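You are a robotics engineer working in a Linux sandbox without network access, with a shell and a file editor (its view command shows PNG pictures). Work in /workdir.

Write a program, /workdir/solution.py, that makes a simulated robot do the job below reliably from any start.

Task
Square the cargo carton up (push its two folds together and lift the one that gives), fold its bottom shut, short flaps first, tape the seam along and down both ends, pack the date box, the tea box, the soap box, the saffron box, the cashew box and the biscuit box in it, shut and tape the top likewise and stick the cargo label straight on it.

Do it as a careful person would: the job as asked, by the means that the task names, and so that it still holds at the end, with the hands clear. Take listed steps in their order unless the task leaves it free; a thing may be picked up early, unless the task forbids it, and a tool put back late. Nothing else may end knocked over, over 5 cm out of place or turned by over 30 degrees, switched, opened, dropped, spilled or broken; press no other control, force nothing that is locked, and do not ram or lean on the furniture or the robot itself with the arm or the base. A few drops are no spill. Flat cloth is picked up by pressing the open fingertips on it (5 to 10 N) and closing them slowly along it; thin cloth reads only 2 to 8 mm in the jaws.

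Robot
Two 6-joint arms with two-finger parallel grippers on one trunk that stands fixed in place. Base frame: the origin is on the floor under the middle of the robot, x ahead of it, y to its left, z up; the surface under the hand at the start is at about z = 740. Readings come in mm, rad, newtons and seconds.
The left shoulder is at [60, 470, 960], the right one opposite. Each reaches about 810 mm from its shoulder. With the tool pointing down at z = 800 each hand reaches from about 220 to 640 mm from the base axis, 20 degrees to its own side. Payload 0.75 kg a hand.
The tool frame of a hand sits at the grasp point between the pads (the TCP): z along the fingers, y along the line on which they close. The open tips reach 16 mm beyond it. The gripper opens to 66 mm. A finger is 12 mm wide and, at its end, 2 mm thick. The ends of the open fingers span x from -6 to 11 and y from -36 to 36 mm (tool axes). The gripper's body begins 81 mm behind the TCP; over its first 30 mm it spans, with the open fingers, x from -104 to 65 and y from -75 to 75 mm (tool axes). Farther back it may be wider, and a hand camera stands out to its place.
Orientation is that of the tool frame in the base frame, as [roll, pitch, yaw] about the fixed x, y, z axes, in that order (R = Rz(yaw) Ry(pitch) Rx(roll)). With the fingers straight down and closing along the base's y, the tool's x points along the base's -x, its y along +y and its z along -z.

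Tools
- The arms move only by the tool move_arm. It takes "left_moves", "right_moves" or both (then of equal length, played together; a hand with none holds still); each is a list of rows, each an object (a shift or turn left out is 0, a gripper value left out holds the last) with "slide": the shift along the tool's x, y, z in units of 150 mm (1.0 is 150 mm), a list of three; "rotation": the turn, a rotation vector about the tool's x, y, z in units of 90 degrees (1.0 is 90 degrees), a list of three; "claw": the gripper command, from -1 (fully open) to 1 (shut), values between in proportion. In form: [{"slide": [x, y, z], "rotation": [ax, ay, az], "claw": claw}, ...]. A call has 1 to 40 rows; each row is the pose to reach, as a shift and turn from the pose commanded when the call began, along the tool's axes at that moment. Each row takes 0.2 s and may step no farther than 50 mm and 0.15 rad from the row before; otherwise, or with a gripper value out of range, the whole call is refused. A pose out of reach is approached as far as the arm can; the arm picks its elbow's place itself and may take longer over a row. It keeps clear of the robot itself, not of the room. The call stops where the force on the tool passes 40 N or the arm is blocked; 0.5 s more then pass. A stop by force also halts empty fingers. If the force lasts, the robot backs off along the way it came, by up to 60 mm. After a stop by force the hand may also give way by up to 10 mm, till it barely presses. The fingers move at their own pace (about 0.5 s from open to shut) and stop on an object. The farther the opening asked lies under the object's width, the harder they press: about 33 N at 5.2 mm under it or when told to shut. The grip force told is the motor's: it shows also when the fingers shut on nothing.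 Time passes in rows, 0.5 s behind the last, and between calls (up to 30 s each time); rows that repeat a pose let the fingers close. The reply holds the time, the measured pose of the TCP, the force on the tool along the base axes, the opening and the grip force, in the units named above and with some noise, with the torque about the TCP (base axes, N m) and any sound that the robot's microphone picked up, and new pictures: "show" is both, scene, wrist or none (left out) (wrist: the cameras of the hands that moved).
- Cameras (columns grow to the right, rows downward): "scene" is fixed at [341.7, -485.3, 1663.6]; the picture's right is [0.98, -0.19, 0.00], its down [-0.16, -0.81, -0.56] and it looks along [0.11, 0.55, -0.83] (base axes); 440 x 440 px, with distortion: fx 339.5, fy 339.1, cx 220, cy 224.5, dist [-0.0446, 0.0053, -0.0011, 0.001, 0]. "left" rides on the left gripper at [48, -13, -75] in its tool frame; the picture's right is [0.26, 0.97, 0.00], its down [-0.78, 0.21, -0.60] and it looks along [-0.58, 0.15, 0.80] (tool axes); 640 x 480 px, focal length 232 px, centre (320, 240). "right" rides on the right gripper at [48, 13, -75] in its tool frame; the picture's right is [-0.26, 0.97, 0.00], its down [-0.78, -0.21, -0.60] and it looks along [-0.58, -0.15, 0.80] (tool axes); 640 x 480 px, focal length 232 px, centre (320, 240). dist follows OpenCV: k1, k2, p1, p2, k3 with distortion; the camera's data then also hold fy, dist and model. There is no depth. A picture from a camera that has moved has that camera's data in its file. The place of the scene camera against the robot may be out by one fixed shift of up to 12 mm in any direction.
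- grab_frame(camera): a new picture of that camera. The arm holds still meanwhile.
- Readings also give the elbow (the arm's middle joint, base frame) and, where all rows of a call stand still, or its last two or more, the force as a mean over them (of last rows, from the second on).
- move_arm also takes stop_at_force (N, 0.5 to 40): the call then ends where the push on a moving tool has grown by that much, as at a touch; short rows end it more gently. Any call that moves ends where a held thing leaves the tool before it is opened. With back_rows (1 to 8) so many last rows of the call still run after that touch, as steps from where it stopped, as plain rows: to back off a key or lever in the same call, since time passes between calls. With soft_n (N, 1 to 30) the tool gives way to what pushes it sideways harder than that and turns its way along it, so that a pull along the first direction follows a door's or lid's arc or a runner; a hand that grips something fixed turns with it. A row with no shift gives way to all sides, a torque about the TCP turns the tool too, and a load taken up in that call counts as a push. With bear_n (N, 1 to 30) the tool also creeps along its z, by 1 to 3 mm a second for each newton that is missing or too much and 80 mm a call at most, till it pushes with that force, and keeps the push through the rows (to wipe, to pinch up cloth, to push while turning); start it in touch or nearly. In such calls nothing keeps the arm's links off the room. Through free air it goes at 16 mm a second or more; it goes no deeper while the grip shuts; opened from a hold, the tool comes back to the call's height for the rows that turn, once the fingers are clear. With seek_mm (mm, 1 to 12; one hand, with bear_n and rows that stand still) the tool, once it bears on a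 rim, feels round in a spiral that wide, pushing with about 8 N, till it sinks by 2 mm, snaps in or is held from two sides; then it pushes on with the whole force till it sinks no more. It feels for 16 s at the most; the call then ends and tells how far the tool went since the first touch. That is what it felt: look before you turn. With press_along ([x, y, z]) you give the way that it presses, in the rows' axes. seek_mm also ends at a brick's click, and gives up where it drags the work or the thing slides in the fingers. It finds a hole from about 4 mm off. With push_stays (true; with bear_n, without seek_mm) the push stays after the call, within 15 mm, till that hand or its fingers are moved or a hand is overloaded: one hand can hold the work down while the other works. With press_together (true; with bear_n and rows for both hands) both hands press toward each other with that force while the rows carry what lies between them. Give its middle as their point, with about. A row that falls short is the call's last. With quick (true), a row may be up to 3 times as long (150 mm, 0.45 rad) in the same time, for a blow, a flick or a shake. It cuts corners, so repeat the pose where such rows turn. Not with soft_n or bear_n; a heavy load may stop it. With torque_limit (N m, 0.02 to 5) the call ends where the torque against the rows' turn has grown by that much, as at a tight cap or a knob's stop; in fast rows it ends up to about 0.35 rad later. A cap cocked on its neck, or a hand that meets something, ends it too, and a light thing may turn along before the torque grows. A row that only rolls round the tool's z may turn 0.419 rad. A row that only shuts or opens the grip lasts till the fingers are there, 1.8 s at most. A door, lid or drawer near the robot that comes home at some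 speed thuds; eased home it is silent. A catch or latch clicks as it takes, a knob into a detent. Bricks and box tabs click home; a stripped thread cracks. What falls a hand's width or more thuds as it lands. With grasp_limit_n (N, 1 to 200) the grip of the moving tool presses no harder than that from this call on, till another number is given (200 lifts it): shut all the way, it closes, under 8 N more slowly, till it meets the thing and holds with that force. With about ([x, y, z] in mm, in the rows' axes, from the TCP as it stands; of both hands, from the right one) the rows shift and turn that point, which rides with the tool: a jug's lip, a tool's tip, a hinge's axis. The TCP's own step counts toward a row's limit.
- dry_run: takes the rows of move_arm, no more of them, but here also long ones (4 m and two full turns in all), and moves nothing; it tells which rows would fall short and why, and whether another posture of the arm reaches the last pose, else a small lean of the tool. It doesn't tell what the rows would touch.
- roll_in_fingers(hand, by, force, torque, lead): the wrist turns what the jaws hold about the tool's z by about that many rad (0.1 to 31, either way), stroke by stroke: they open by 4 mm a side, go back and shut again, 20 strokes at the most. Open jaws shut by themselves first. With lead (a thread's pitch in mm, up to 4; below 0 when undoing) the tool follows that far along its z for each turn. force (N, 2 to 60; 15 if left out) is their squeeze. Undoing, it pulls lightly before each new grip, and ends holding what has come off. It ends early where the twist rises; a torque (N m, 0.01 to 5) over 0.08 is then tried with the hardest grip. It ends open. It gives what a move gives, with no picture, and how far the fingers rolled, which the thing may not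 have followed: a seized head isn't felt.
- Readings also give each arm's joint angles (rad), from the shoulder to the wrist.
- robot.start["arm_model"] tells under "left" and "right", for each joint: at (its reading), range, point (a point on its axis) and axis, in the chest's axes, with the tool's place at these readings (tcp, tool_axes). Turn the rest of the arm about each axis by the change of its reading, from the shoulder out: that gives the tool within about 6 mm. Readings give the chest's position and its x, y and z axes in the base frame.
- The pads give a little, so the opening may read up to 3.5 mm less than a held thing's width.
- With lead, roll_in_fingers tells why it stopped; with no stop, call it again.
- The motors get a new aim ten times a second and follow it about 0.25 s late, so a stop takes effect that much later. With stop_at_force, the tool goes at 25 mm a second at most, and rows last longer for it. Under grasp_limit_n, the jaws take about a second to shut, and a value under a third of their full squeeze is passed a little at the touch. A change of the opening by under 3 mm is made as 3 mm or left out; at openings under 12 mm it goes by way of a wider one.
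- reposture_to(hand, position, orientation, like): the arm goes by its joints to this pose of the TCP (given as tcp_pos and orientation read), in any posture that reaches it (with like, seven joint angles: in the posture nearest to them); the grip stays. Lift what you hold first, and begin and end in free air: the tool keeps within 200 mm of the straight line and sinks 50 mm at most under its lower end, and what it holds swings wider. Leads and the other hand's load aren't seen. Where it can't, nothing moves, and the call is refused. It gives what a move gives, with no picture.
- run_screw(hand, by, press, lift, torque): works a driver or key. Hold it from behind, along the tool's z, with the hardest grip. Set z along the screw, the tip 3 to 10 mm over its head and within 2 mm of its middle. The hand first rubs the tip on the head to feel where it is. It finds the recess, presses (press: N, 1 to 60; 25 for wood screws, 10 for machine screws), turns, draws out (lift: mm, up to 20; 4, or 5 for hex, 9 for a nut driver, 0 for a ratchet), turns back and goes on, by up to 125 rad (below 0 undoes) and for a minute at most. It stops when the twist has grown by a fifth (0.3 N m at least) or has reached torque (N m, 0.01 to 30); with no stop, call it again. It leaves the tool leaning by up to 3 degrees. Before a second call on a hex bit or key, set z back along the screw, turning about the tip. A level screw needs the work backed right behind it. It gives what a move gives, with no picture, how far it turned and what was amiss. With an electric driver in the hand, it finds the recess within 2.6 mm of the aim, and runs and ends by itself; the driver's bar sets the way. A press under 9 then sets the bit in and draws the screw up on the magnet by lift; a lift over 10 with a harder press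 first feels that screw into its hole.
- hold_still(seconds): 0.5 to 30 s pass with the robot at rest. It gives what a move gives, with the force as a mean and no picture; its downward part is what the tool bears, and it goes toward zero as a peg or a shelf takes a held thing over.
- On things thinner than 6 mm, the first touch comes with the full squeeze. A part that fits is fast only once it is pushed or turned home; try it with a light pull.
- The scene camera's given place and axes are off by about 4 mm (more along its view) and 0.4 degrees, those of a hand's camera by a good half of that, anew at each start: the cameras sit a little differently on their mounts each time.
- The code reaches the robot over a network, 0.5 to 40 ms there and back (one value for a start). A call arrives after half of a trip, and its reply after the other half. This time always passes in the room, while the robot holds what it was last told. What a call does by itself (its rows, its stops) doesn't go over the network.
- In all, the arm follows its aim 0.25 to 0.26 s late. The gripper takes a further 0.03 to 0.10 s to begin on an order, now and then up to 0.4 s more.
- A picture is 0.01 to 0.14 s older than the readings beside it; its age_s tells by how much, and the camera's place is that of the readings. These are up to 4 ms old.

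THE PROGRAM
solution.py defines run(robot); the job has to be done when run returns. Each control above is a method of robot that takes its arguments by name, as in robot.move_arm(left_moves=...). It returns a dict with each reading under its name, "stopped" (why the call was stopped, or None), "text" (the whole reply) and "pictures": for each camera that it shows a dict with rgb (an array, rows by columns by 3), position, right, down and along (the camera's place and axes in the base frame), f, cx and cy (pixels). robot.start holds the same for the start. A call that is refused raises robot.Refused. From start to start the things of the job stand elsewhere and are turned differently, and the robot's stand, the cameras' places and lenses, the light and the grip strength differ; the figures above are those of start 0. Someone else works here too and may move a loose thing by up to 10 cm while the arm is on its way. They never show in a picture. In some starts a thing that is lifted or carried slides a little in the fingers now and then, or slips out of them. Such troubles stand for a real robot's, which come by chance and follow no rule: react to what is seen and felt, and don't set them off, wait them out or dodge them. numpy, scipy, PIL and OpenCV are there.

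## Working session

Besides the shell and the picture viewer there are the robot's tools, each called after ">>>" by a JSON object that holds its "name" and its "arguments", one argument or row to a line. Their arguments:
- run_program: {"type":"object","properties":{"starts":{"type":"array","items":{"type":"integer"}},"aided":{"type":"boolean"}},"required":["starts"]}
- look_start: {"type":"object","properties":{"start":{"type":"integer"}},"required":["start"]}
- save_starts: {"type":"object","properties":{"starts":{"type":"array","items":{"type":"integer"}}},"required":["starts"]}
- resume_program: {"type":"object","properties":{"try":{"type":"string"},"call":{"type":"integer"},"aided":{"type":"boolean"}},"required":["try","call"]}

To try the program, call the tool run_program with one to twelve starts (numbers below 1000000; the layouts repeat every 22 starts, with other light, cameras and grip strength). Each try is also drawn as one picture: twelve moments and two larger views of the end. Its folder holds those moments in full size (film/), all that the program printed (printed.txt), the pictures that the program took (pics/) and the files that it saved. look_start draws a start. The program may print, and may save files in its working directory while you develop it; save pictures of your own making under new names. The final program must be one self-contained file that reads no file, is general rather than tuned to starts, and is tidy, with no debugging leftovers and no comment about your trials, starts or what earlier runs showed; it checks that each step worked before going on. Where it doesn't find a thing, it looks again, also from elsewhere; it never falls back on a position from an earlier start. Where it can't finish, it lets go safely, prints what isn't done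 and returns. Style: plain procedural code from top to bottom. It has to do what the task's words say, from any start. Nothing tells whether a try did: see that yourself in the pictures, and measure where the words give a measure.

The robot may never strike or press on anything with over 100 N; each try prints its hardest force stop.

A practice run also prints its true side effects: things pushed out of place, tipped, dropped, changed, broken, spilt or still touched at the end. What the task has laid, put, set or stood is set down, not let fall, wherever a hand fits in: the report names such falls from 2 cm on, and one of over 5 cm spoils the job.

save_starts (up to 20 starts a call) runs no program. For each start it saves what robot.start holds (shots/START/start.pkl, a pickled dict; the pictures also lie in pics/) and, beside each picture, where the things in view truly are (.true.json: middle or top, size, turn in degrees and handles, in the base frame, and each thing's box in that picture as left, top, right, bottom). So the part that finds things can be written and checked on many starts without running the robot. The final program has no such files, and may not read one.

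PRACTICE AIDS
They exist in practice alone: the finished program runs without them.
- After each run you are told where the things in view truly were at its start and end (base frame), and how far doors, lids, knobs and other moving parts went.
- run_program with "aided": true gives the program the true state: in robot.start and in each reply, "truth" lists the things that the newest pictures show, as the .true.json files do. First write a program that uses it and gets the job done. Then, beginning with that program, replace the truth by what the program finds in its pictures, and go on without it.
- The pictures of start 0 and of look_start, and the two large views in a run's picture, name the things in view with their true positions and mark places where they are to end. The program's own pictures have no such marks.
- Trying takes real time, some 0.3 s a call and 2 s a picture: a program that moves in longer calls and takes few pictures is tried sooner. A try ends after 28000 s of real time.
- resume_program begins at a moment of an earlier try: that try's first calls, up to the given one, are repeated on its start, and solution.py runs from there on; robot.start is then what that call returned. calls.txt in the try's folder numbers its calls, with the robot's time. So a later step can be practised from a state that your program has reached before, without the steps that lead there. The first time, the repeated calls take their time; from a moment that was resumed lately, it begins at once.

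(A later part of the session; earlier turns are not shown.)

```bash
cd /workdir; wc src/p?.py; ls dev
```

```text
  472  2811 19386 src/p1.py
  349  2500 17494 src/p2.py
  171  1024  7895 src/p3.py
  190  1140  8949 src/p4.py
  130   995  7385 src/p5.py
  175  1167  8510 src/p6.py
  158  1080  8085 src/p7.py
  111   675  5053 src/p8.py
   36   162  1563 src/p9.py
 1792 11554 84320 total
b.sh
cal.pkl
cal_free.pkl
camerr.py
dr.py
drstubs.py
dry.py
e1.py
e10.py
e11.py
e12.py
e13.py
e14.py
e15.py
e16.py
e17.py
e18.py
e19.py
e2.py
e20.py
e21.py
e22.py
e23.py
e24.py
e25.py
e26.py
e27.py
e28.py
e29.py
e3.py
e30.py
e31.py
e32.py
e33.py
e34.py
e35.py
e36.py
e37.py
e38.py
e39.py
e4.py
e40.py
e41.py
e42.py
e43.py
e44.py
e45.py
e46.py
e47.py
e48.py
e49.py
e5.py
e50.py
e6.py
e7.py
e8.py
e9.py
fr.py
fr2.py
fx.py
fx2.py
fx3.py
fx4.py
gun.py
harness.py
kin.py
layouts.pkl
layouts.py
lib.py
lib0.py
margin.py
mk.sh
mont.py
mot.py
mot_old.py
o.sh
o2.sh
off.py
probes.py
s.sh
steps.py
sub.py
t.py
t10.py
t11.py
t12.py
t13.py
t2.py
t3.py
t4.py
t5.py
t6.py
t7.py
t8.py
t9.py
tpl.pkl
truecam.py
up.py
v.py
vis.py
world.py
```

```bash
cd /workdir; cat src/p1.py src/p2.py
```

```text
"""Sets up, packs, tapes and labels the cargo carton.

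Lengths are in mm, angles in degrees, forces in N, all in the base frame unless said otherwise.
A pose is (point, axes, push): where the tool is to be and the force that it is to exert there.
A block is (middle, axes, half sizes); every thing is modelled as a list of blocks.
The carton's frame has x along the seam and z towards the flaps that are being worked on.
Its sides are numbered 0 (end at +x), 1 (long, at +y), 2 (end at -x) and 3 (long, at -y).
"""
import math

import cv2
import numpy as np
from scipy.optimize import least_squares
from scipy.spatial.transform import Rotation

HANDS = ('left', 'right')
TABLE = 740.0
UP = np.array([0.0, 0.0, 1.0])
NO_PUSH = np.zeros(3)

LINK = {}      # the robot and its last reply
ARM = {}       # for each hand: what it was told, where it is meant to be, what it carries
CAL = {'left': np.zeros(12), 'right': np.zeros(12), 'scene': np.zeros(6)}  # joint and camera offsets
CAST = {'left': (0, 0), 'right': (0, 0), 'scene': (0, 0)}                  # colour cast of each camera
ROOM = {}      # the blocks that the arms keep clear of, by name
PLACE = {}     # x, y and heading of the loose things
CARTON = {}    # middle, axes, skew and flap angles of the carton
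GUN = {}       # roller and axes of the tape gun in the right tool's frame


# ---------------------------------------------------------------- geometry

def sin(angle):
    return math.sin(math.radians(angle))


def cos(angle):
    return math.cos(math.radians(angle))


def atan2(y, x):
    return math.degrees(math.atan2(y, x))


def wrap(angle, period=360):
    return (angle + period / 2) % period - period / 2


def norm(v):
    return float(np.linalg.norm(v))


def unit(v):
    return np.asarray(v, float) / norm(v)


def rx(a):
    return np.array([[1, 0, 0], [0, cos(a), -sin(a)], [0, sin(a), cos(a)]])


def ry(a):
    return np.array([[cos(a), 0, sin(a)], [0, 1, 0], [-sin(a), 0, cos(a)]])


def rz(a):
    return np.array([[cos(a), -sin(a), 0], [sin(a), cos(a), 0], [0, 0, 1]])


def turn(vector):
    return Rotation.from_rotvec(np.radians(vector)).as_matrix()


def turn_of(axes):
    return np.degrees(Rotation.from_matrix(axes).as_rotvec())


def heading(axes):
    return atan2(axes[1, 0], axes[0, 0])


def frame(z, x):
    """Axes with this z, and with x as near to the given one as can be."""
    z = unit(z)
    x = unit(x - z * np.dot(x, z))
    return np.column_stack([x, np.cross(z, x), z])


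def tilted(azimuth, tilt, roll=0.0):
    """A tool that points down and by tilt towards the azimuth."""
    return rz(azimuth) @ ry(180 - tilt) @ rz(roll)


def at(point, axes, spot=(0, 0, 0), push=NO_PUSH):
    """The pose that puts a spot of the tool on a point."""
    return np.asarray(point, float) - axes @ np.asarray(spot, float), axes, np.asarray(push, float)


def moved(pose, shift):
    return pose[0] + shift, pose[1], NO_PUSH


def between(a, b, share):
    axes = a[1] @ turn(turn_of(a[1].T @ b[1]) * share)
    return a[0] + (b[0] - a[0]) * share, axes, a[2] + (b[2] - a[2]) * share


def steps_between(a, b, step, swing):
    return max(1, math.ceil(max(norm(b[0] - a[0]) / step, norm(turn_of(a[1].T @ b[1])) / swing, norm(b[2] - a[2]) / 2)))


def block(middle, axes, half):
    return np.asarray(middle, float), axes, np.asarray(half, float)


def placed(blocks, place):
    """Blocks given round a point of the table, put at (x, y, heading)."""
    axes = rz(place[2])
    return [(axes @ c + [place[0], place[1], TABLE], axes @ R, half) for c, R, half in blocks]


def distances(points, blocks):
    """How far each point is from the nearest block; below zero inside."""
    c, R, half = (np.array(x) for x in zip(*blocks))
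    d = np.abs(np.einsum('nbi,bij->nbj', points[:, None] - c, R)) - half
    return (np.linalg.norm(np.maximum(d, 0), axis=2) + np.minimum(d.max(2), 0)).min(1)


def need(condition, trouble):
    if not condition:
        raise RuntimeError(trouble)


# ---------------------------------------------------------------- the arms' kinematics

MIRROR = {'left': -1.0, 'right': 1.0}
SHOULDER = {'left': np.array([60.0, 470, 960]), 'right': np.array([60.0, -470, 960])}
UPPER_ARM, FOREARM, HAND = np.array([59.55, 0, 300]), 300.0, 199.7
EASY_REACH = 593.0   # from shoulder to wrist
TIP = (2, 0, 16)
LIMITS = np.array([[-174, 174], [-103, 69], [12, 177], [-174, 174], [-104, 125], [-174, 174]])
JOINT_COST = np.array([1.5, 1.5, 1.2, 0.5, 0.7, 0.3])


def chain(hand, q):
    """Elbow, wrist, tool point and tool axes."""
    s = MIRROR[hand]
    elbow = SHOULDER[hand] + rz(s * q[0]) @ ry(q[1]) @ UPPER_ARM
    fore = rz(s * q[0]) @ ry(q[1] + q[2])
    wrist = elbow + fore[:, 2] * FOREARM
    axes = fore @ rz(s * q[3]) @ ry(q[4]) @ rz(s * q[5])
    return elbow, wrist, wrist + axes[:, 2] * HAND, axes


def forward(hand, q):
    return chain(hand, q)[2:] + (NO_PUSH,)


def eased(hand, pose):
    """The pose, leaned a little about the hand's working point if the arm would have to stretch for it."""
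    pivot, wrist = pose[0] + pose[1] @ ARM[hand]['pivot'], pose[0] - pose[1][:, 2] * HAND
    excess = norm(wrist - SHOULDER[hand]) - EASY_REACH
    if excess <= 0:
        return pose
    axis = np.cross(unit(wrist - SHOULDER[hand]), wrist - pivot)
    change = turn(unit(axis) * min(math.degrees(0.88 * excess / norm(axis)), 10))
    return pivot + change @ (pose[0] - pivot), change @ pose[1], pose[2]


def postures(hand, pose):
    """All joint angles that reach a pose."""
    s, upper, pose = MIRROR[hand], norm(UPPER_ARM), eased(hand, pose)
    w = pose[0] - pose[1][:, 2] * HAND - SHOULDER[hand]
    c = (w @ w - upper ** 2 - FOREARM ** 2) / (2 * upper * FOREARM)
    if abs(c) > 1:
        return []
    bend, crank = math.degrees(math.acos(c)), atan2(UPPER_ARM[0], UPPER_ARM[2])
    q0 = s * atan2(w[1], w[0])
    q1 = atan2(math.hypot(w[0], w[1]), w[2]) - atan2(FOREARM * sin(bend), upper + FOREARM * c) - crank
    q2 = bend + crank
    M = (rz(s * q0) @ ry(q1 + q2)).T @ pose[1]
    both = [np.array([q0, q1, q2, s * atan2(f * M[1, 2], f * M[0, 2]), f * atan2(math.hypot(M[0, 2], M[1, 2]), M[2, 2]),
                      s * atan2(f * M[2, 1], -f * M[2, 0])]) for f in (1, -1)]
    return [q for q in both if np.all(q >= LIMITS[:, 0]) and np.all(q <= LIMITS[:, 1])]


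def follow(hand, q, poses):
    """The joint angles along the poses, going on from q; None if the arm cannot follow."""
    run = []
    for pose in poses:
        options = [pose[3]] if len(pose) > 3 else postures(hand, pose)
        options = [o for o in options if np.abs(o - q).max() < 80]
        if not options:
            return None
        q = min(options, key=lambda o: np.abs(o - q).sum())
        run.append(q)
    return np.array(run)


def strain(run):
    """How far a run of joint angles gets into the straight wrist, the straight elbow or the joints' ends."""
    near_end = np.maximum(LIMITS[:, 0] + 10 - run, run - LIMITS[:, 1] + 10).max()
    return max(0, near_end) + max(0, 16 - np.abs(run[:, 4]).min()) + max(0, 28 - run[:, 2].min())


def best_run(hand, poses):
    """Cost and joint angles of the easiest way to follow the poses."""
    best = (np.inf, None)
    for q in postures(hand, poses[0]):
        run = follow(hand, q, poses)
        if run is not None:
            now = ARM[hand]['q']
            cost = np.abs(q - now) @ JOINT_COST / 60 + (q[4] * now[4] < 0) + 2 * strain(run)
            best = min(best, (cost, run), key=lambda x: x[0])
    return best


def jacobian(hand, q):
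    s = MIRROR[hand]
    elbow, wrist, point, axes = chain(hand, q)
    waist = rz(s * q[0])
    fore = waist @ ry(q[1] + q[2])
    ways = [s * UP, waist[:, 1], waist[:, 1], s * fore[:, 2], (fore @ rz(s * q[3]))[:, 1], s * axes[:, 2]]
    pivots = [SHOULDER[hand], SHOULDER[hand], elbow, wrist, wrist, wrist]
    return np.column_stack([np.r_[np.cross(a, point - o) / 1000, a] for a, o in zip(ways, pivots)])


def corrected(hand, q, point, axes, offsets):
    """Where something on the hand truly is, given where the motors put it and the joints' offsets."""
    read, true = forward(hand, q), forward(hand, q + offsets[:6])
    change = true[1] @ read[1].T
    return true[0] + change @ (point - read[0]), change @ axes


# ---------------------------------------------------------------- moving the soft arms

STIFFNESS = np.radians([90, 250, 220, 70, 70, 30])          # N m per degree
SAG = np.array([0, 0.117, 0.127, 0.57, 0.32, 0.3])          # degrees per N m of the arm's own weight
RUB = np.array([0.28, 0.12, 0.13, 0.11, 0.145, 0.28])       # degrees lost to friction
RUB_LOADED = np.array([0.03, 0.062, 0.068, 0.14, 0.05, 0])  # more of that per N m


def joints(hand):
    return np.degrees(np.delete(np.array(LINK['reply'][hand + '_joint angles'], float), 2))


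def read_pose(hand):
    reply = LINK['reply']
    return at(reply[hand + '_tcp_pos'], Rotation.from_euler('xyz', reply[hand + '_orientation']).as_matrix())


def pose_of(hand):
    return at(*corrected(hand, joints(hand), *read_pose(hand)[:2], CAL[hand]))


def aim_of(hand):
    return ARM[hand]['aim']


def gap_of(hand):
    return LINK['reply'][hand + '_finger_gap']


def resync(hand):
    """Take the measured pose as the commanded one, as the robot does after a stop."""
    ARM[hand].update(sent=read_pose(hand), aim=pose_of(hand), q=joints(hand) + CAL[hand][:6], asked=joints(hand),
                     way=np.zeros(6), lost=True, anchored=False)


def own_weight(hand, q, J):
    elbow, wrist, point, axes = chain(hand, q)
    torque = np.zeros(6)
    for where, mass, n in ((elbow, 0.92, 2), (wrist, 0.84, 3), (wrist + axes @ [-7, 0, 100], 0.9, 6)):
        weight = -9.81 * mass * UP
        torque[:n] += (J.T @ np.r_[weight, np.cross((where - point) / 1000, weight)])[:n]
    return torque


def motor_pose(hand, q, pose):
    """The command that gets the tool to a pose in spite of offsets, sag, load and friction."""
    arm, J = ARM[hand], jacobian(hand, q)
    lift = arm['weight'] * UP
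    effort = J.T @ np.r_[pose[2] + lift, np.cross(pose[1] @ arm['lever'] / 1000, lift)]
    weight = own_weight(hand, q, J)
    asked = q - CAL[hand][:6] + effort / STIFFNESS - SAG * weight
    arm.update(way=np.clip(arm['way'] + (asked - arm['asked']) / 0.17, -1, 1), asked=asked, q=q, aim=pose[:3])
    return forward(hand, asked + arm['way'] * (RUB + RUB_LOADED * np.abs(weight - 0.7 * effort)))


def anchor(hand):
    """After a move through free air, put the miss down to the commanded pose."""
    arm = ARM[hand]
    if arm['anchored']:
        return
    gain = 1.0 if arm['lost'] else 0.65
    read, meant = read_pose(hand), forward(hand, arm['q'] - CAL[hand][:6])
    arm.update(sent=at(arm['sent'][0] + gain * (read[0] - meant[0]), turn(gain * turn_of(read[1] @ meant[1].T)) @ arm['sent'][1]),
               asked=arm['asked'] + gain * (joints(hand) + CAL[hand][:6] - arm['q']), lost=False, anchored=True)


def row_for(hand, pose, gap):
    point, axes = ARM[hand]['sent'][:2]
    row = {'slide': list(axes.T @ (pose[0] - point) / 150), 'rotation': list(turn_of(axes.T @ pose[1]) / 90)}
    if gap is not None:
        row['claw'] = float(np.clip(1 - gap / 33, -1, 1))
    return row


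def play(paths, gaps=None, free=False, **options):
    """Send the hands along equally long lists of poses. Returns False if the robot cut the move short."""
    count = len(next(iter(paths.values())))
    gaps = {hand: gap if isinstance(gap, list) else [gap] * count for hand, gap in {**dict.fromkeys(paths), **(gaps or {})}.items()}
    runs = {hand: follow(hand, ARM[hand]['q'], path) for hand, path in paths.items()}
    need(all(run is not None for run in runs.values()), 'a pose is out of reach')
    rows, last = [], {hand: ARM[hand]['sent'] for hand in paths}
    for i in range(count):
        goal = {hand: motor_pose(hand, runs[hand][i], paths[hand][i]) for hand in paths}
        n = max(steps_between(last[hand], goal[hand], 49, 8.4) for hand in paths)
        rows += [(i, {hand: between(last[hand], goal[hand], (k + 1) / n) for hand in paths}) for k in range(n)]
        last = goal
    for first in range(0, len(rows), 40):
        part = rows[first:first + 40]
        moves = {hand + '_moves': [row_for(hand, row[hand], gaps[hand][i]) for i, row in part] for hand in paths}
        reply = LINK['reply'] = LINK['robot'].move_arm(**moves, **options)
        for hand in paths:
            ARM[hand].update(sent=part[-1][1][hand], anchored=False)
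        if reply['stopped'] or 'out of reach' in reply['text']:
            for hand in paths:
                resync(hand)
            if 'left the tool' not in (reply['stopped'] or '') or any(len(ARM[hand]['held']) for hand in paths):
                return False
            i = part[int(reply['stopped'].split('row ')[1].split()[0]) - 1][0]
            return play({hand: paths[hand][i:] for hand in paths}, {hand: gaps[hand][i:] for hand in paths}, free, **options)
    if free:
        for hand in paths:
            anchor(hand)
    return True


def glide_both(stations, gaps=None, step=12, free=False):
    """Move in straight lines; the hands pass each station, a dict of poses, together."""
    now = {hand: aim_of(hand) for hand in stations[0]}
    paths = {hand: [] for hand in now}
    for station in stations:
        n = max(steps_between(now[hand], station[hand], step, 5.7) for hand in now)
        for hand in now:
            paths[hand] += [between(now[hand], station[hand], (k + 1) / n) for k in range(n)]
        now = station
    return play(paths, gaps, free)


def glide(hand, *poses, gap=None, step=12, free=False):
    return glide_both([{hand: pose} for pose in poses], {hand: gap}, step, free)


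def grip(hand, gap, **options):
    return play({hand: [aim_of(hand)] * 4}, {hand: gap}, **options)


def wait(seconds):
    LINK['reply'] = LINK['robot'].hold_still(seconds=seconds)


def settle(*hands):
    """Trim out what is left of the miss of hands that are in free air."""
    for _ in range(2):
        off = [hand for hand in hands if norm(pose_of(hand)[0] - aim_of(hand)[0]) > 2
               or norm(turn_of(pose_of(hand)[1].T @ aim_of(hand)[1])) > 0.6]
        if not off:
            return
        for hand in off:
            anchor(hand)
        play({hand: [aim_of(hand)] for hand in off}, free=True)


def carry(hand, balls=(), weight=0.0, lever=(0, 0, 0), pivot=TIP):
    """Note what a hand holds: balls (x, y, z, radius) round it, its weight and its working point, in the tool's frame."""
    ARM[hand].update(held=np.array(balls, float).reshape(-1, 4), weight=weight, lever=np.array(lever, float), pivot=pivot)


# ---------------------------------------------------------------- routes clear of the room

GRIPPER = [(0, y, -95, 23) for y in (-58, -29, 0, 29, 58)] + [(-68, 0, -102, 26), (-95, 0, -108, 28), (0, 0, -130, 34),
                                                              (0, 0, -165, 34), (0, 0, -200, 36)]
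FINGER = [(2, 1, 11, 6), (2, 3, -4, 9), (1, 5, -22, 13), (8, 9, -44, 14), (-7, 9, -44, 14), (13, 12, -66, 16), (-13, 12, -66, 16)]
< truncated lines 385-519 >
...names):
    return np.minimum(sum(colour(view, name) for name in names), 1).astype(np.float32)


def camera(view, cal=None):
    """The true place and axes of a view's camera."""
    offsets = (cal or CAL)[view['name']]
    eye, axes = view['eye'], view['axes']
    if view['name'] in HANDS:
        eye, axes = corrected(view['name'], view['q'], eye, axes, offsets)
    return eye + axes @ offsets[-6:-3], axes @ turn(offsets[-3:])


def project(view, points, cam=None):
    eye, axes = cam or camera(view)
    c = (points - eye) @ axes
    depth = np.maximum(c[..., 2], 1e-3)
    x, y = c[..., 0] / depth, c[..., 1] / depth
    k1, k2, p1, p2, k3 = view['lens']
    r = np.minimum(x * x + y * y, 2.0)
    grow = 1 + r * (k1 + r * (k2 + r * k3))
    if k1:
        x, y = x * grow + 2 * p1 * x * y + p2 * (r + 2 * x * x), y * grow + p1 * (r + 2 * y * y) + 2 * p2 * x * y
    return np.where(c[..., 2:] > 15, np.stack([x, y], -1) * view['focus'] + view['centre'], -1e4)


def sample(image, pixels):
    """The image at these pixels, zero outside it."""
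    flat = np.clip(pixels, -1e4, 1e4).astype(np.float32).reshape(-1, 2)
    padded = np.vstack([flat, np.zeros((256 - len(flat) % 256, 2), np.float32)]).reshape(-1, 256, 2)
    values = cv2.remap(image.astype(np.float32, copy=False), padded[..., 0], padded[..., 1], cv2.INTER_LINEAR)
    return values.reshape((-1,) + image.shape[2:])[:len(flat)].reshape(pixels.shape[:-1] + image.shape[2:])


def without_loads(view):
    """The view with whatever the hands hold blacked out."""
    shell = np.array([unit(np.array(way) - 1.0) for way in np.ndindex(3, 3, 3) if way != (1, 1, 1)])
    for hand in HANDS:
        point, axes, _ = pose_of(hand)
        for ball in ARM[hand]['held']:
            pixels = project(view, point + axes @ ball[:3] + ball[3] * shell)
            pixels = pixels[np.abs(pixels).max(1) < 5000].astype(np.int32)
            for layer in ('light', 'sat') if len(pixels) else ():
                cv2.fillConvexPoly(view[layer], cv2.convexHull(pixels), 0)
    return view


def look(hand, eye, target, across=(0, 0, 0)):
    """Take a picture of target from eye, or near it, aiming just past the fingers; its rows run along across."""
    mount, past_fingers = (48, 13 * MIRROR[hand], -75), frame((-0.12, 0, 1), (1, 0, 0))
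    for nearer, higher in ((0, 0), (0, 40), (50, 0), (50, 60), (110, 60), (110, 130)):
        spot = eye + nearer * unit(SHOULDER[hand] - eye) + higher * UP
        poses = [at(spot, frame(target - spot, (1, 0.01, 0)) @ rz(roll) @ past_fingers.T, mount) for roll in range(0, 360, 15)]
        options = [best_run(hand, [pose]) + (pose,) for pose in poses]
        for _, run, pose in sorted(options, key=lambda x: x[0] + 6 * norm(np.cross(x[2][1][:, 1], across))):
            if run is not None and strain(run) == 0 and room_for(hand, run[0], 66) > 22:
                travel(hand, pose, gap=None if len(ARM[hand]['held']) else 66)
                return shoot(hand)
    return []


# ---------------------------------------------------------------- fitting models to pictures

def on_blocks(blocks, marks, shift=0):
    """The points of marks: rows of block number, place in the block, way along its edge, way outwards."""
    c, R, half = (np.array(x)[marks[:, 0].astype(int)] for x in zip(*blocks))
    return c + np.einsum('nij,nj->ni', R, marks[:, 1:4] * half + shift)


def covered(blocks, eye, points, within=np.inf):
    """Whether a block lies on the ray from eye through each point, within so many times the point's distance."""
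    hit = np.zeros(len(points), bool)
    for c, R, half in blocks:
        start, way = (eye - c) @ R, (points - eye) @ R + 1e-9
        a, b = (-half - start) / way, (half - start) / way
        enter, leave = np.minimum(a, b).max(1), np.maximum(a, b).min(1)
        hit |= (enter < leave) & (enter > 0) & (enter < within)
    return hit


def outline(blocks, eye, spacing):
    """Marks on the outline of the blocks as seen from eye."""
    marks = []
    for number, (c, R, half) in enumerate(blocks):
        seen_from = (eye - c) @ R
        for k in np.flatnonzero(half >= 4):
            i, j = (k + 1) % 3, (k + 2) % 3
            for si, sj in ((1, 1), (1, -1), (-1, 1), (-1, -1)):
                if (si * seen_from[i] > half[i]) != (sj * seen_from[j] > half[j]):
                    n = max(2, int(2 * half[k] / spacing))
                    edge = np.zeros((n, 10))
                    edge[:, [0, 1 + i, 1 + j, 4 + k, 7 + i, 7 + j]] = number, si, sj, 1, si, sj
                    edge[:, 1 + k] = (2 * np.arange(n) + 1) / n - 1
                    marks.append(edge)
    marks = np.vstack(marks)
    return marks[~covered(blocks, eye, on_blocks(blocks, marks, marks[:, 7:] * 2.5))]


def outline_pixels(view, cam, blocks, spacing):
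    """The outline's marks, their pixels and the outward directions there."""
    marks = outline(blocks, cam[0], spacing)
    pixels, along, out = (project(view, on_blocks(blocks, marks, shift), cam) for shift in (0, marks[:, 4:7], marks[:, 7:]))
    normals = (along - pixels)[:, ::-1] * [1, -1]
    normals *= np.sign(((out - pixels) * normals).sum(1))[:, None] / (np.linalg.norm(normals, axis=1, keepdims=True) + 1e-9)
    return marks, pixels, normals


def find_edges(view, cam, blocks, masks, reach, spacing):
    """For each mark of the outline, the nearest change from the inside to the outside colour within reach."""
    marks, pixels, normals = outline_pixels(view, cam, blocks, spacing)
    offsets = np.arange(-reach - 5, reach + 5.1)
    inner, outer = (sample(mask, pixels[:, None] + offsets[:, None] * normals[:, None]) for mask in masks)
    n = len(offsets) - 10
    score = np.minimum(sum(inner[:, k:k + n] for k in (1, 2, 3)), sum(outer[:, k:k + n] for k in (7, 8, 9))) / 3
    best = np.argmax(score - 0.15 * np.abs(offsets[5:-5]) / reach, 1)
    found = score[np.arange(len(best)), best] > 0.7
    marks, normals, pixels = marks[found], normals[found], (pixels + normals * offsets[5 + best][:, None])[found]
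    fine = np.arange(-4.5, 4.6, 0.5)
    shades = sample(view['soft'], pixels[:, None] + fine[:, None] * normals[:, None])
    change = np.maximum(np.einsum('nkc,nc->nk', np.diff(shades, axis=1), shades[:, -3:].mean(1) - shades[:, :3].mean(1)), 0) ** 3
    return marks, normals, pixels + normals * ((change @ (fine[1:] - 0.25)) / (change.sum(1) + 1e-9))[:, None]


def fit(views, model, guess, doubt, masks, reaches, spacing=8.0, cameras=None):
    """The values near guess for which the blocks of model(values) have the outline that the views show."""
    guess, doubt = np.array(guess, float), np.array(doubt, float)
    if not views:
        return guess
    fixed = [camera(view) for view in views]
    cameras = cameras or (lambda values: fixed)
    sides = [masks(view) for view in views]
    change = np.zeros(len(guess))
    for reach in reaches:
        values = guess + change * doubt
        edges = [find_edges(view, cam, model(values), side, reach, spacing) for view, cam, side in zip(views, cameras(values), sides)]

        def misses(trial):
            blocks = model(guess + trial * doubt)
            miss = np.concatenate([((project(view, on_blocks(blocks, marks), cam) - pixels) * normals).sum(1)
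                                   for view, cam, (marks, normals, pixels) in zip(views, cameras(guess + trial * doubt), edges)])
            return np.r_[np.sign(miss) * np.sqrt(np.log1p((miss / (0.15 * reach + 0.3)) ** 2)) / 2, trial]

        change = least_squares(misses, change, max_nfev=12).x
    return guess + change * doubt


def agreement(views, blocks, masks, spacing=8.0):
    """The share of the outline that the views bear out, of all that they show of it."""
    right = wrong = 0
    for view in views:
        inside, outside = masks(view)
        marks, pixels, normals = outline_pixels(view, camera(view), blocks, spacing)
        inner, outer = pixels - 3.5 * normals, pixels + 3.5 * normals
        right += np.minimum(sample(inside, inner), sample(np.maximum(outside, 0.6 * (1 - inside)), outer)).sum()
        wrong += np.maximum(sample(outside - colour(view, 'dark'), inner), sample(inside, outer)).sum()
    return right / (right + wrong + 4)


def search(views, blocks, shade, headings, centre=(520, 0), radius=(380, 760)):
    """The place (x, y, heading) on the table at which the blocks lie most on, and least beside, the shade."""
    extent = max(norm(c[:2]) + norm((np.abs(R) @ half)[:2]) for c, R, half in blocks)
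    cell = 4.0 if extent < 120 else 7.0
    low = min(c[2] - np.abs(R[2]) @ half for c, R, half in blocks)
    high = max(c[2] + np.abs(R[2]) @ half for c, R, half in blocks)
    margin = math.ceil((extent + 20) / cell)

    def grid(middle, cells, z):
        x, y = np.meshgrid(*(m + cell * np.arange(-n, n + 1) for m, n in zip(middle, cells)), indexing='ij')
        return np.stack([x, y, np.full_like(x, z)], -1)

    heights = np.linspace(low + 1, high - 1, 1 + min(3, int((high - low) / 15)))[::-1]
    cells = [int(r / cell) + margin for r in radius]
    plans = []
    for z in heights:
        pixels = [project(view, grid(centre, cells, TABLE + z)) for view in views]
        seen = sum(sample(1 - 0.9 * colour(view, 'dark'), p) for view, p in zip(views, pixels))
        plans.append((sum(sample(shade(view), p) for view, p in zip(views, pixels)) / (seen + 0.3)).astype(np.float32))
    best = (-np.inf, None)
    for angle in headings:
        away = np.array([distances(grid((0, 0), (margin, margin), z).reshape(-1, 3) @ rz(angle), blocks) for z in heights])
        on, beside = away < cell / 2, (away > cell) & (away < 20)
        kernels = (on / on.sum() - 0.5 * beside / beside.sum()).reshape(-1, 2 * margin + 1, 2 * margin + 1).astype(np.float32)
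        score = sum(cv2.filter2D(plan, -1, kernel) for plan, kernel in zip(plans, kernels))[margin:-margin, margin:-margin]
        spot = np.unravel_index(np.argmax(score), score.shape)
        if score[spot] > best[0]:
            best = (score[spot], np.r_[centre + cell * (np.array(spot) + margin - cells), angle])
    return best[1]


# ---------------------------------------------------------------- the things

BOXES = {'date': (100, 55, 36), 'tea': (90, 52, 40), 'soap': (85, 52, 30),
         'saffron': (60, 45, 22), 'cashew': (85, 50, 38), 'biscuit': (95, 48, 35)}
LABEL_HEIGHT = 75.0
LABEL = [block((0, 0, LABEL_HEIGHT), np.eye(3), (57, 38, 0.2))]
FEEDER = [block((26, 0, 37), np.eye(3), (60, 60, 38))]
LEAFLET = [block((66, 0, 133), ry(26.5), (0.5, 210, 148))]
HUB, ROLLER = np.array([125, 26.4, 0]), np.array([230.4, -35, 0])  # from the middle of the gun's handle
HANDLE = [block((0, 0, 0), np.eye(3), (65, 9.5, 15.5))]
ROLL = [block(HUB, rz(a), (53.5, 7, 25)) for a in range(0, 180, 15)]
HUB_FACE = [block(HUB + 24 * UP, rz(a), (37.7, 5, 1)) for a in range(0, 180, 15)]
NOSE = [block((205, -22, 0), rz(-25), (38, 16, 29))]
GUN_HEIGHT = 29.0
LYING = np.array([[0.0, 0, -1], [1, 0, 0], [0, -1, 0]])  # the carton's axes while its bottom faces the robot
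FLAT_SKEW = 88.0


def side_of(skew, k):
    """Side k of the carton in its own frame: middle, outward way, half length and half height."""
    s = 1 if k < 2 else -1
    if k % 2:
        out, middle = np.array([0.0, s, 0]), s * 85 * np.array([sin(skew), cos(skew), 0])
    else:
        out, middle = s * np.array([cos(skew), -sin(skew), 0]), np.array([s * 120.0, 0, 0])
    return middle + 1.75 * out, out, (85, 120)[k % 2], (46.8, 50.8)[k % 2]


def carton_blocks(middle, axes, skew, upper=(0, 0, 0, 0), lower=(0, 0, 0, 0)):
    """Walls and flaps; a flap is at 0 degrees in line with its wall and at 90 when shut."""
    blocks = []
    for k in range(4):
        wall, out, length, height = side_of(skew, k)
        along = np.array([-out[1], out[0], 0])
        blocks.append(block(middle + axes @ wall, axes @ np.column_stack([out, along, UP]), (1.75, length, height)))
        for s, angle in ((1, upper[k]), (-1, lower[k])):
            way, face = s * cos(angle) * UP - sin(angle) * out, s * sin(angle) * UP + cos(angle) * out
            flap = wall + s * height * UP + 43 * way + 1.75 * (face - out)
            blocks.append(block(middle + axes @ flap, axes @ np.column_stack([s * face, along, way]), (1.75, length - 2, 43)))
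    return blocks


def lying(x, y, angle, skew):
    """Middle, axes and skew of the carton when it lies on the long wall whose middle is at x, y."""
    axes = rz(angle) @ LYING
    return np.array([x, y, TABLE + 1.75]) - axes @ side_of(skew, 1)[0], axes, skew


def box_blocks(size):
    return [block((0, 0, size[2] / 2), np.eye(3), np.array(size) / 2)]


def flat_blocks(skew):
    return [(c - TABLE * UP, R, half) for c, R, half in carton_blocks(*lying(0, 0, 0, skew))]


def gun_blocks(parts):
    return [(c + GUN_HEIGHT * UP, R, half) for c, R, half in parts]


def on_table(view):
    """Masks for the inside and outside of anything coloured that stands on the table."""
    return 1 - paint(view, ('table', 'dark')), colour(view, 'table')


def card_on_table(view):
    return colour(view, 'brown'), colour(view, 'table')


def card_in_room(view):
    return colour(view, 'brown'), paint(view, ('table', 'white'))


def red_on_rest(view):
    return colour(view, 'red'), 1 - colour(view, 'red')


def white_on_rest(view):
    return colour(view, 'white'), 1 - colour(view, 'white')


def white_on_table(view):
    return colour(view, 'white'), colour(view, 'table')


def share_of(views, colours, points):
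    """The share of these points that the views show in the colours, of those that no arm hides."""
    pixels = [project(view, points) for view in views]
    return (sum(sample(paint(view, colours), p).sum() for view, p in zip(views, pixels))
            / (sum(sample(1 - colour(view, 'dark'), p).sum() for view, p in zip(views, pixels)) + 0.1 * len(points)))


def points_of(blocks, heights=(-1, 0, 1), count=5):
    grid = np.array([(x, y, z) for x in np.linspace(-1, 1, count) for y in np.linspace(-1, 1, count) for z in heights])
    return np.vstack([c + (grid * half) @ R.T for c, R, half in blocks])


def find(views, blocks, colours, own, masks, headings, near=None):
    """Place of a thing and how well the views bear it out: looked for at near first, then all over the table."""
    def shade(view):
        return paint(view, colours) - masks(view)[1]

    best = (-1.0, None)
    for area in ((near[:2], (24, 24)), (near[:2], (130, 130)), ()) if near is not None else ((),):
        place = search(views, blocks, shade, headings, *area)
        place = fit(views, lambda values: placed(blocks, values), place, (10, 10, 10), masks, (10, 5, 3), 5.0)
        found = placed(blocks, place)
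        score = agreement(views, found, masks, 5.0) * min(1, share_of(views, colours, points_of(found[:1], (1,), 14)) / own)
        best = max(best, (score, place), key=lambda x: x[0])
        if score > 0.7:
            break
    return best
```

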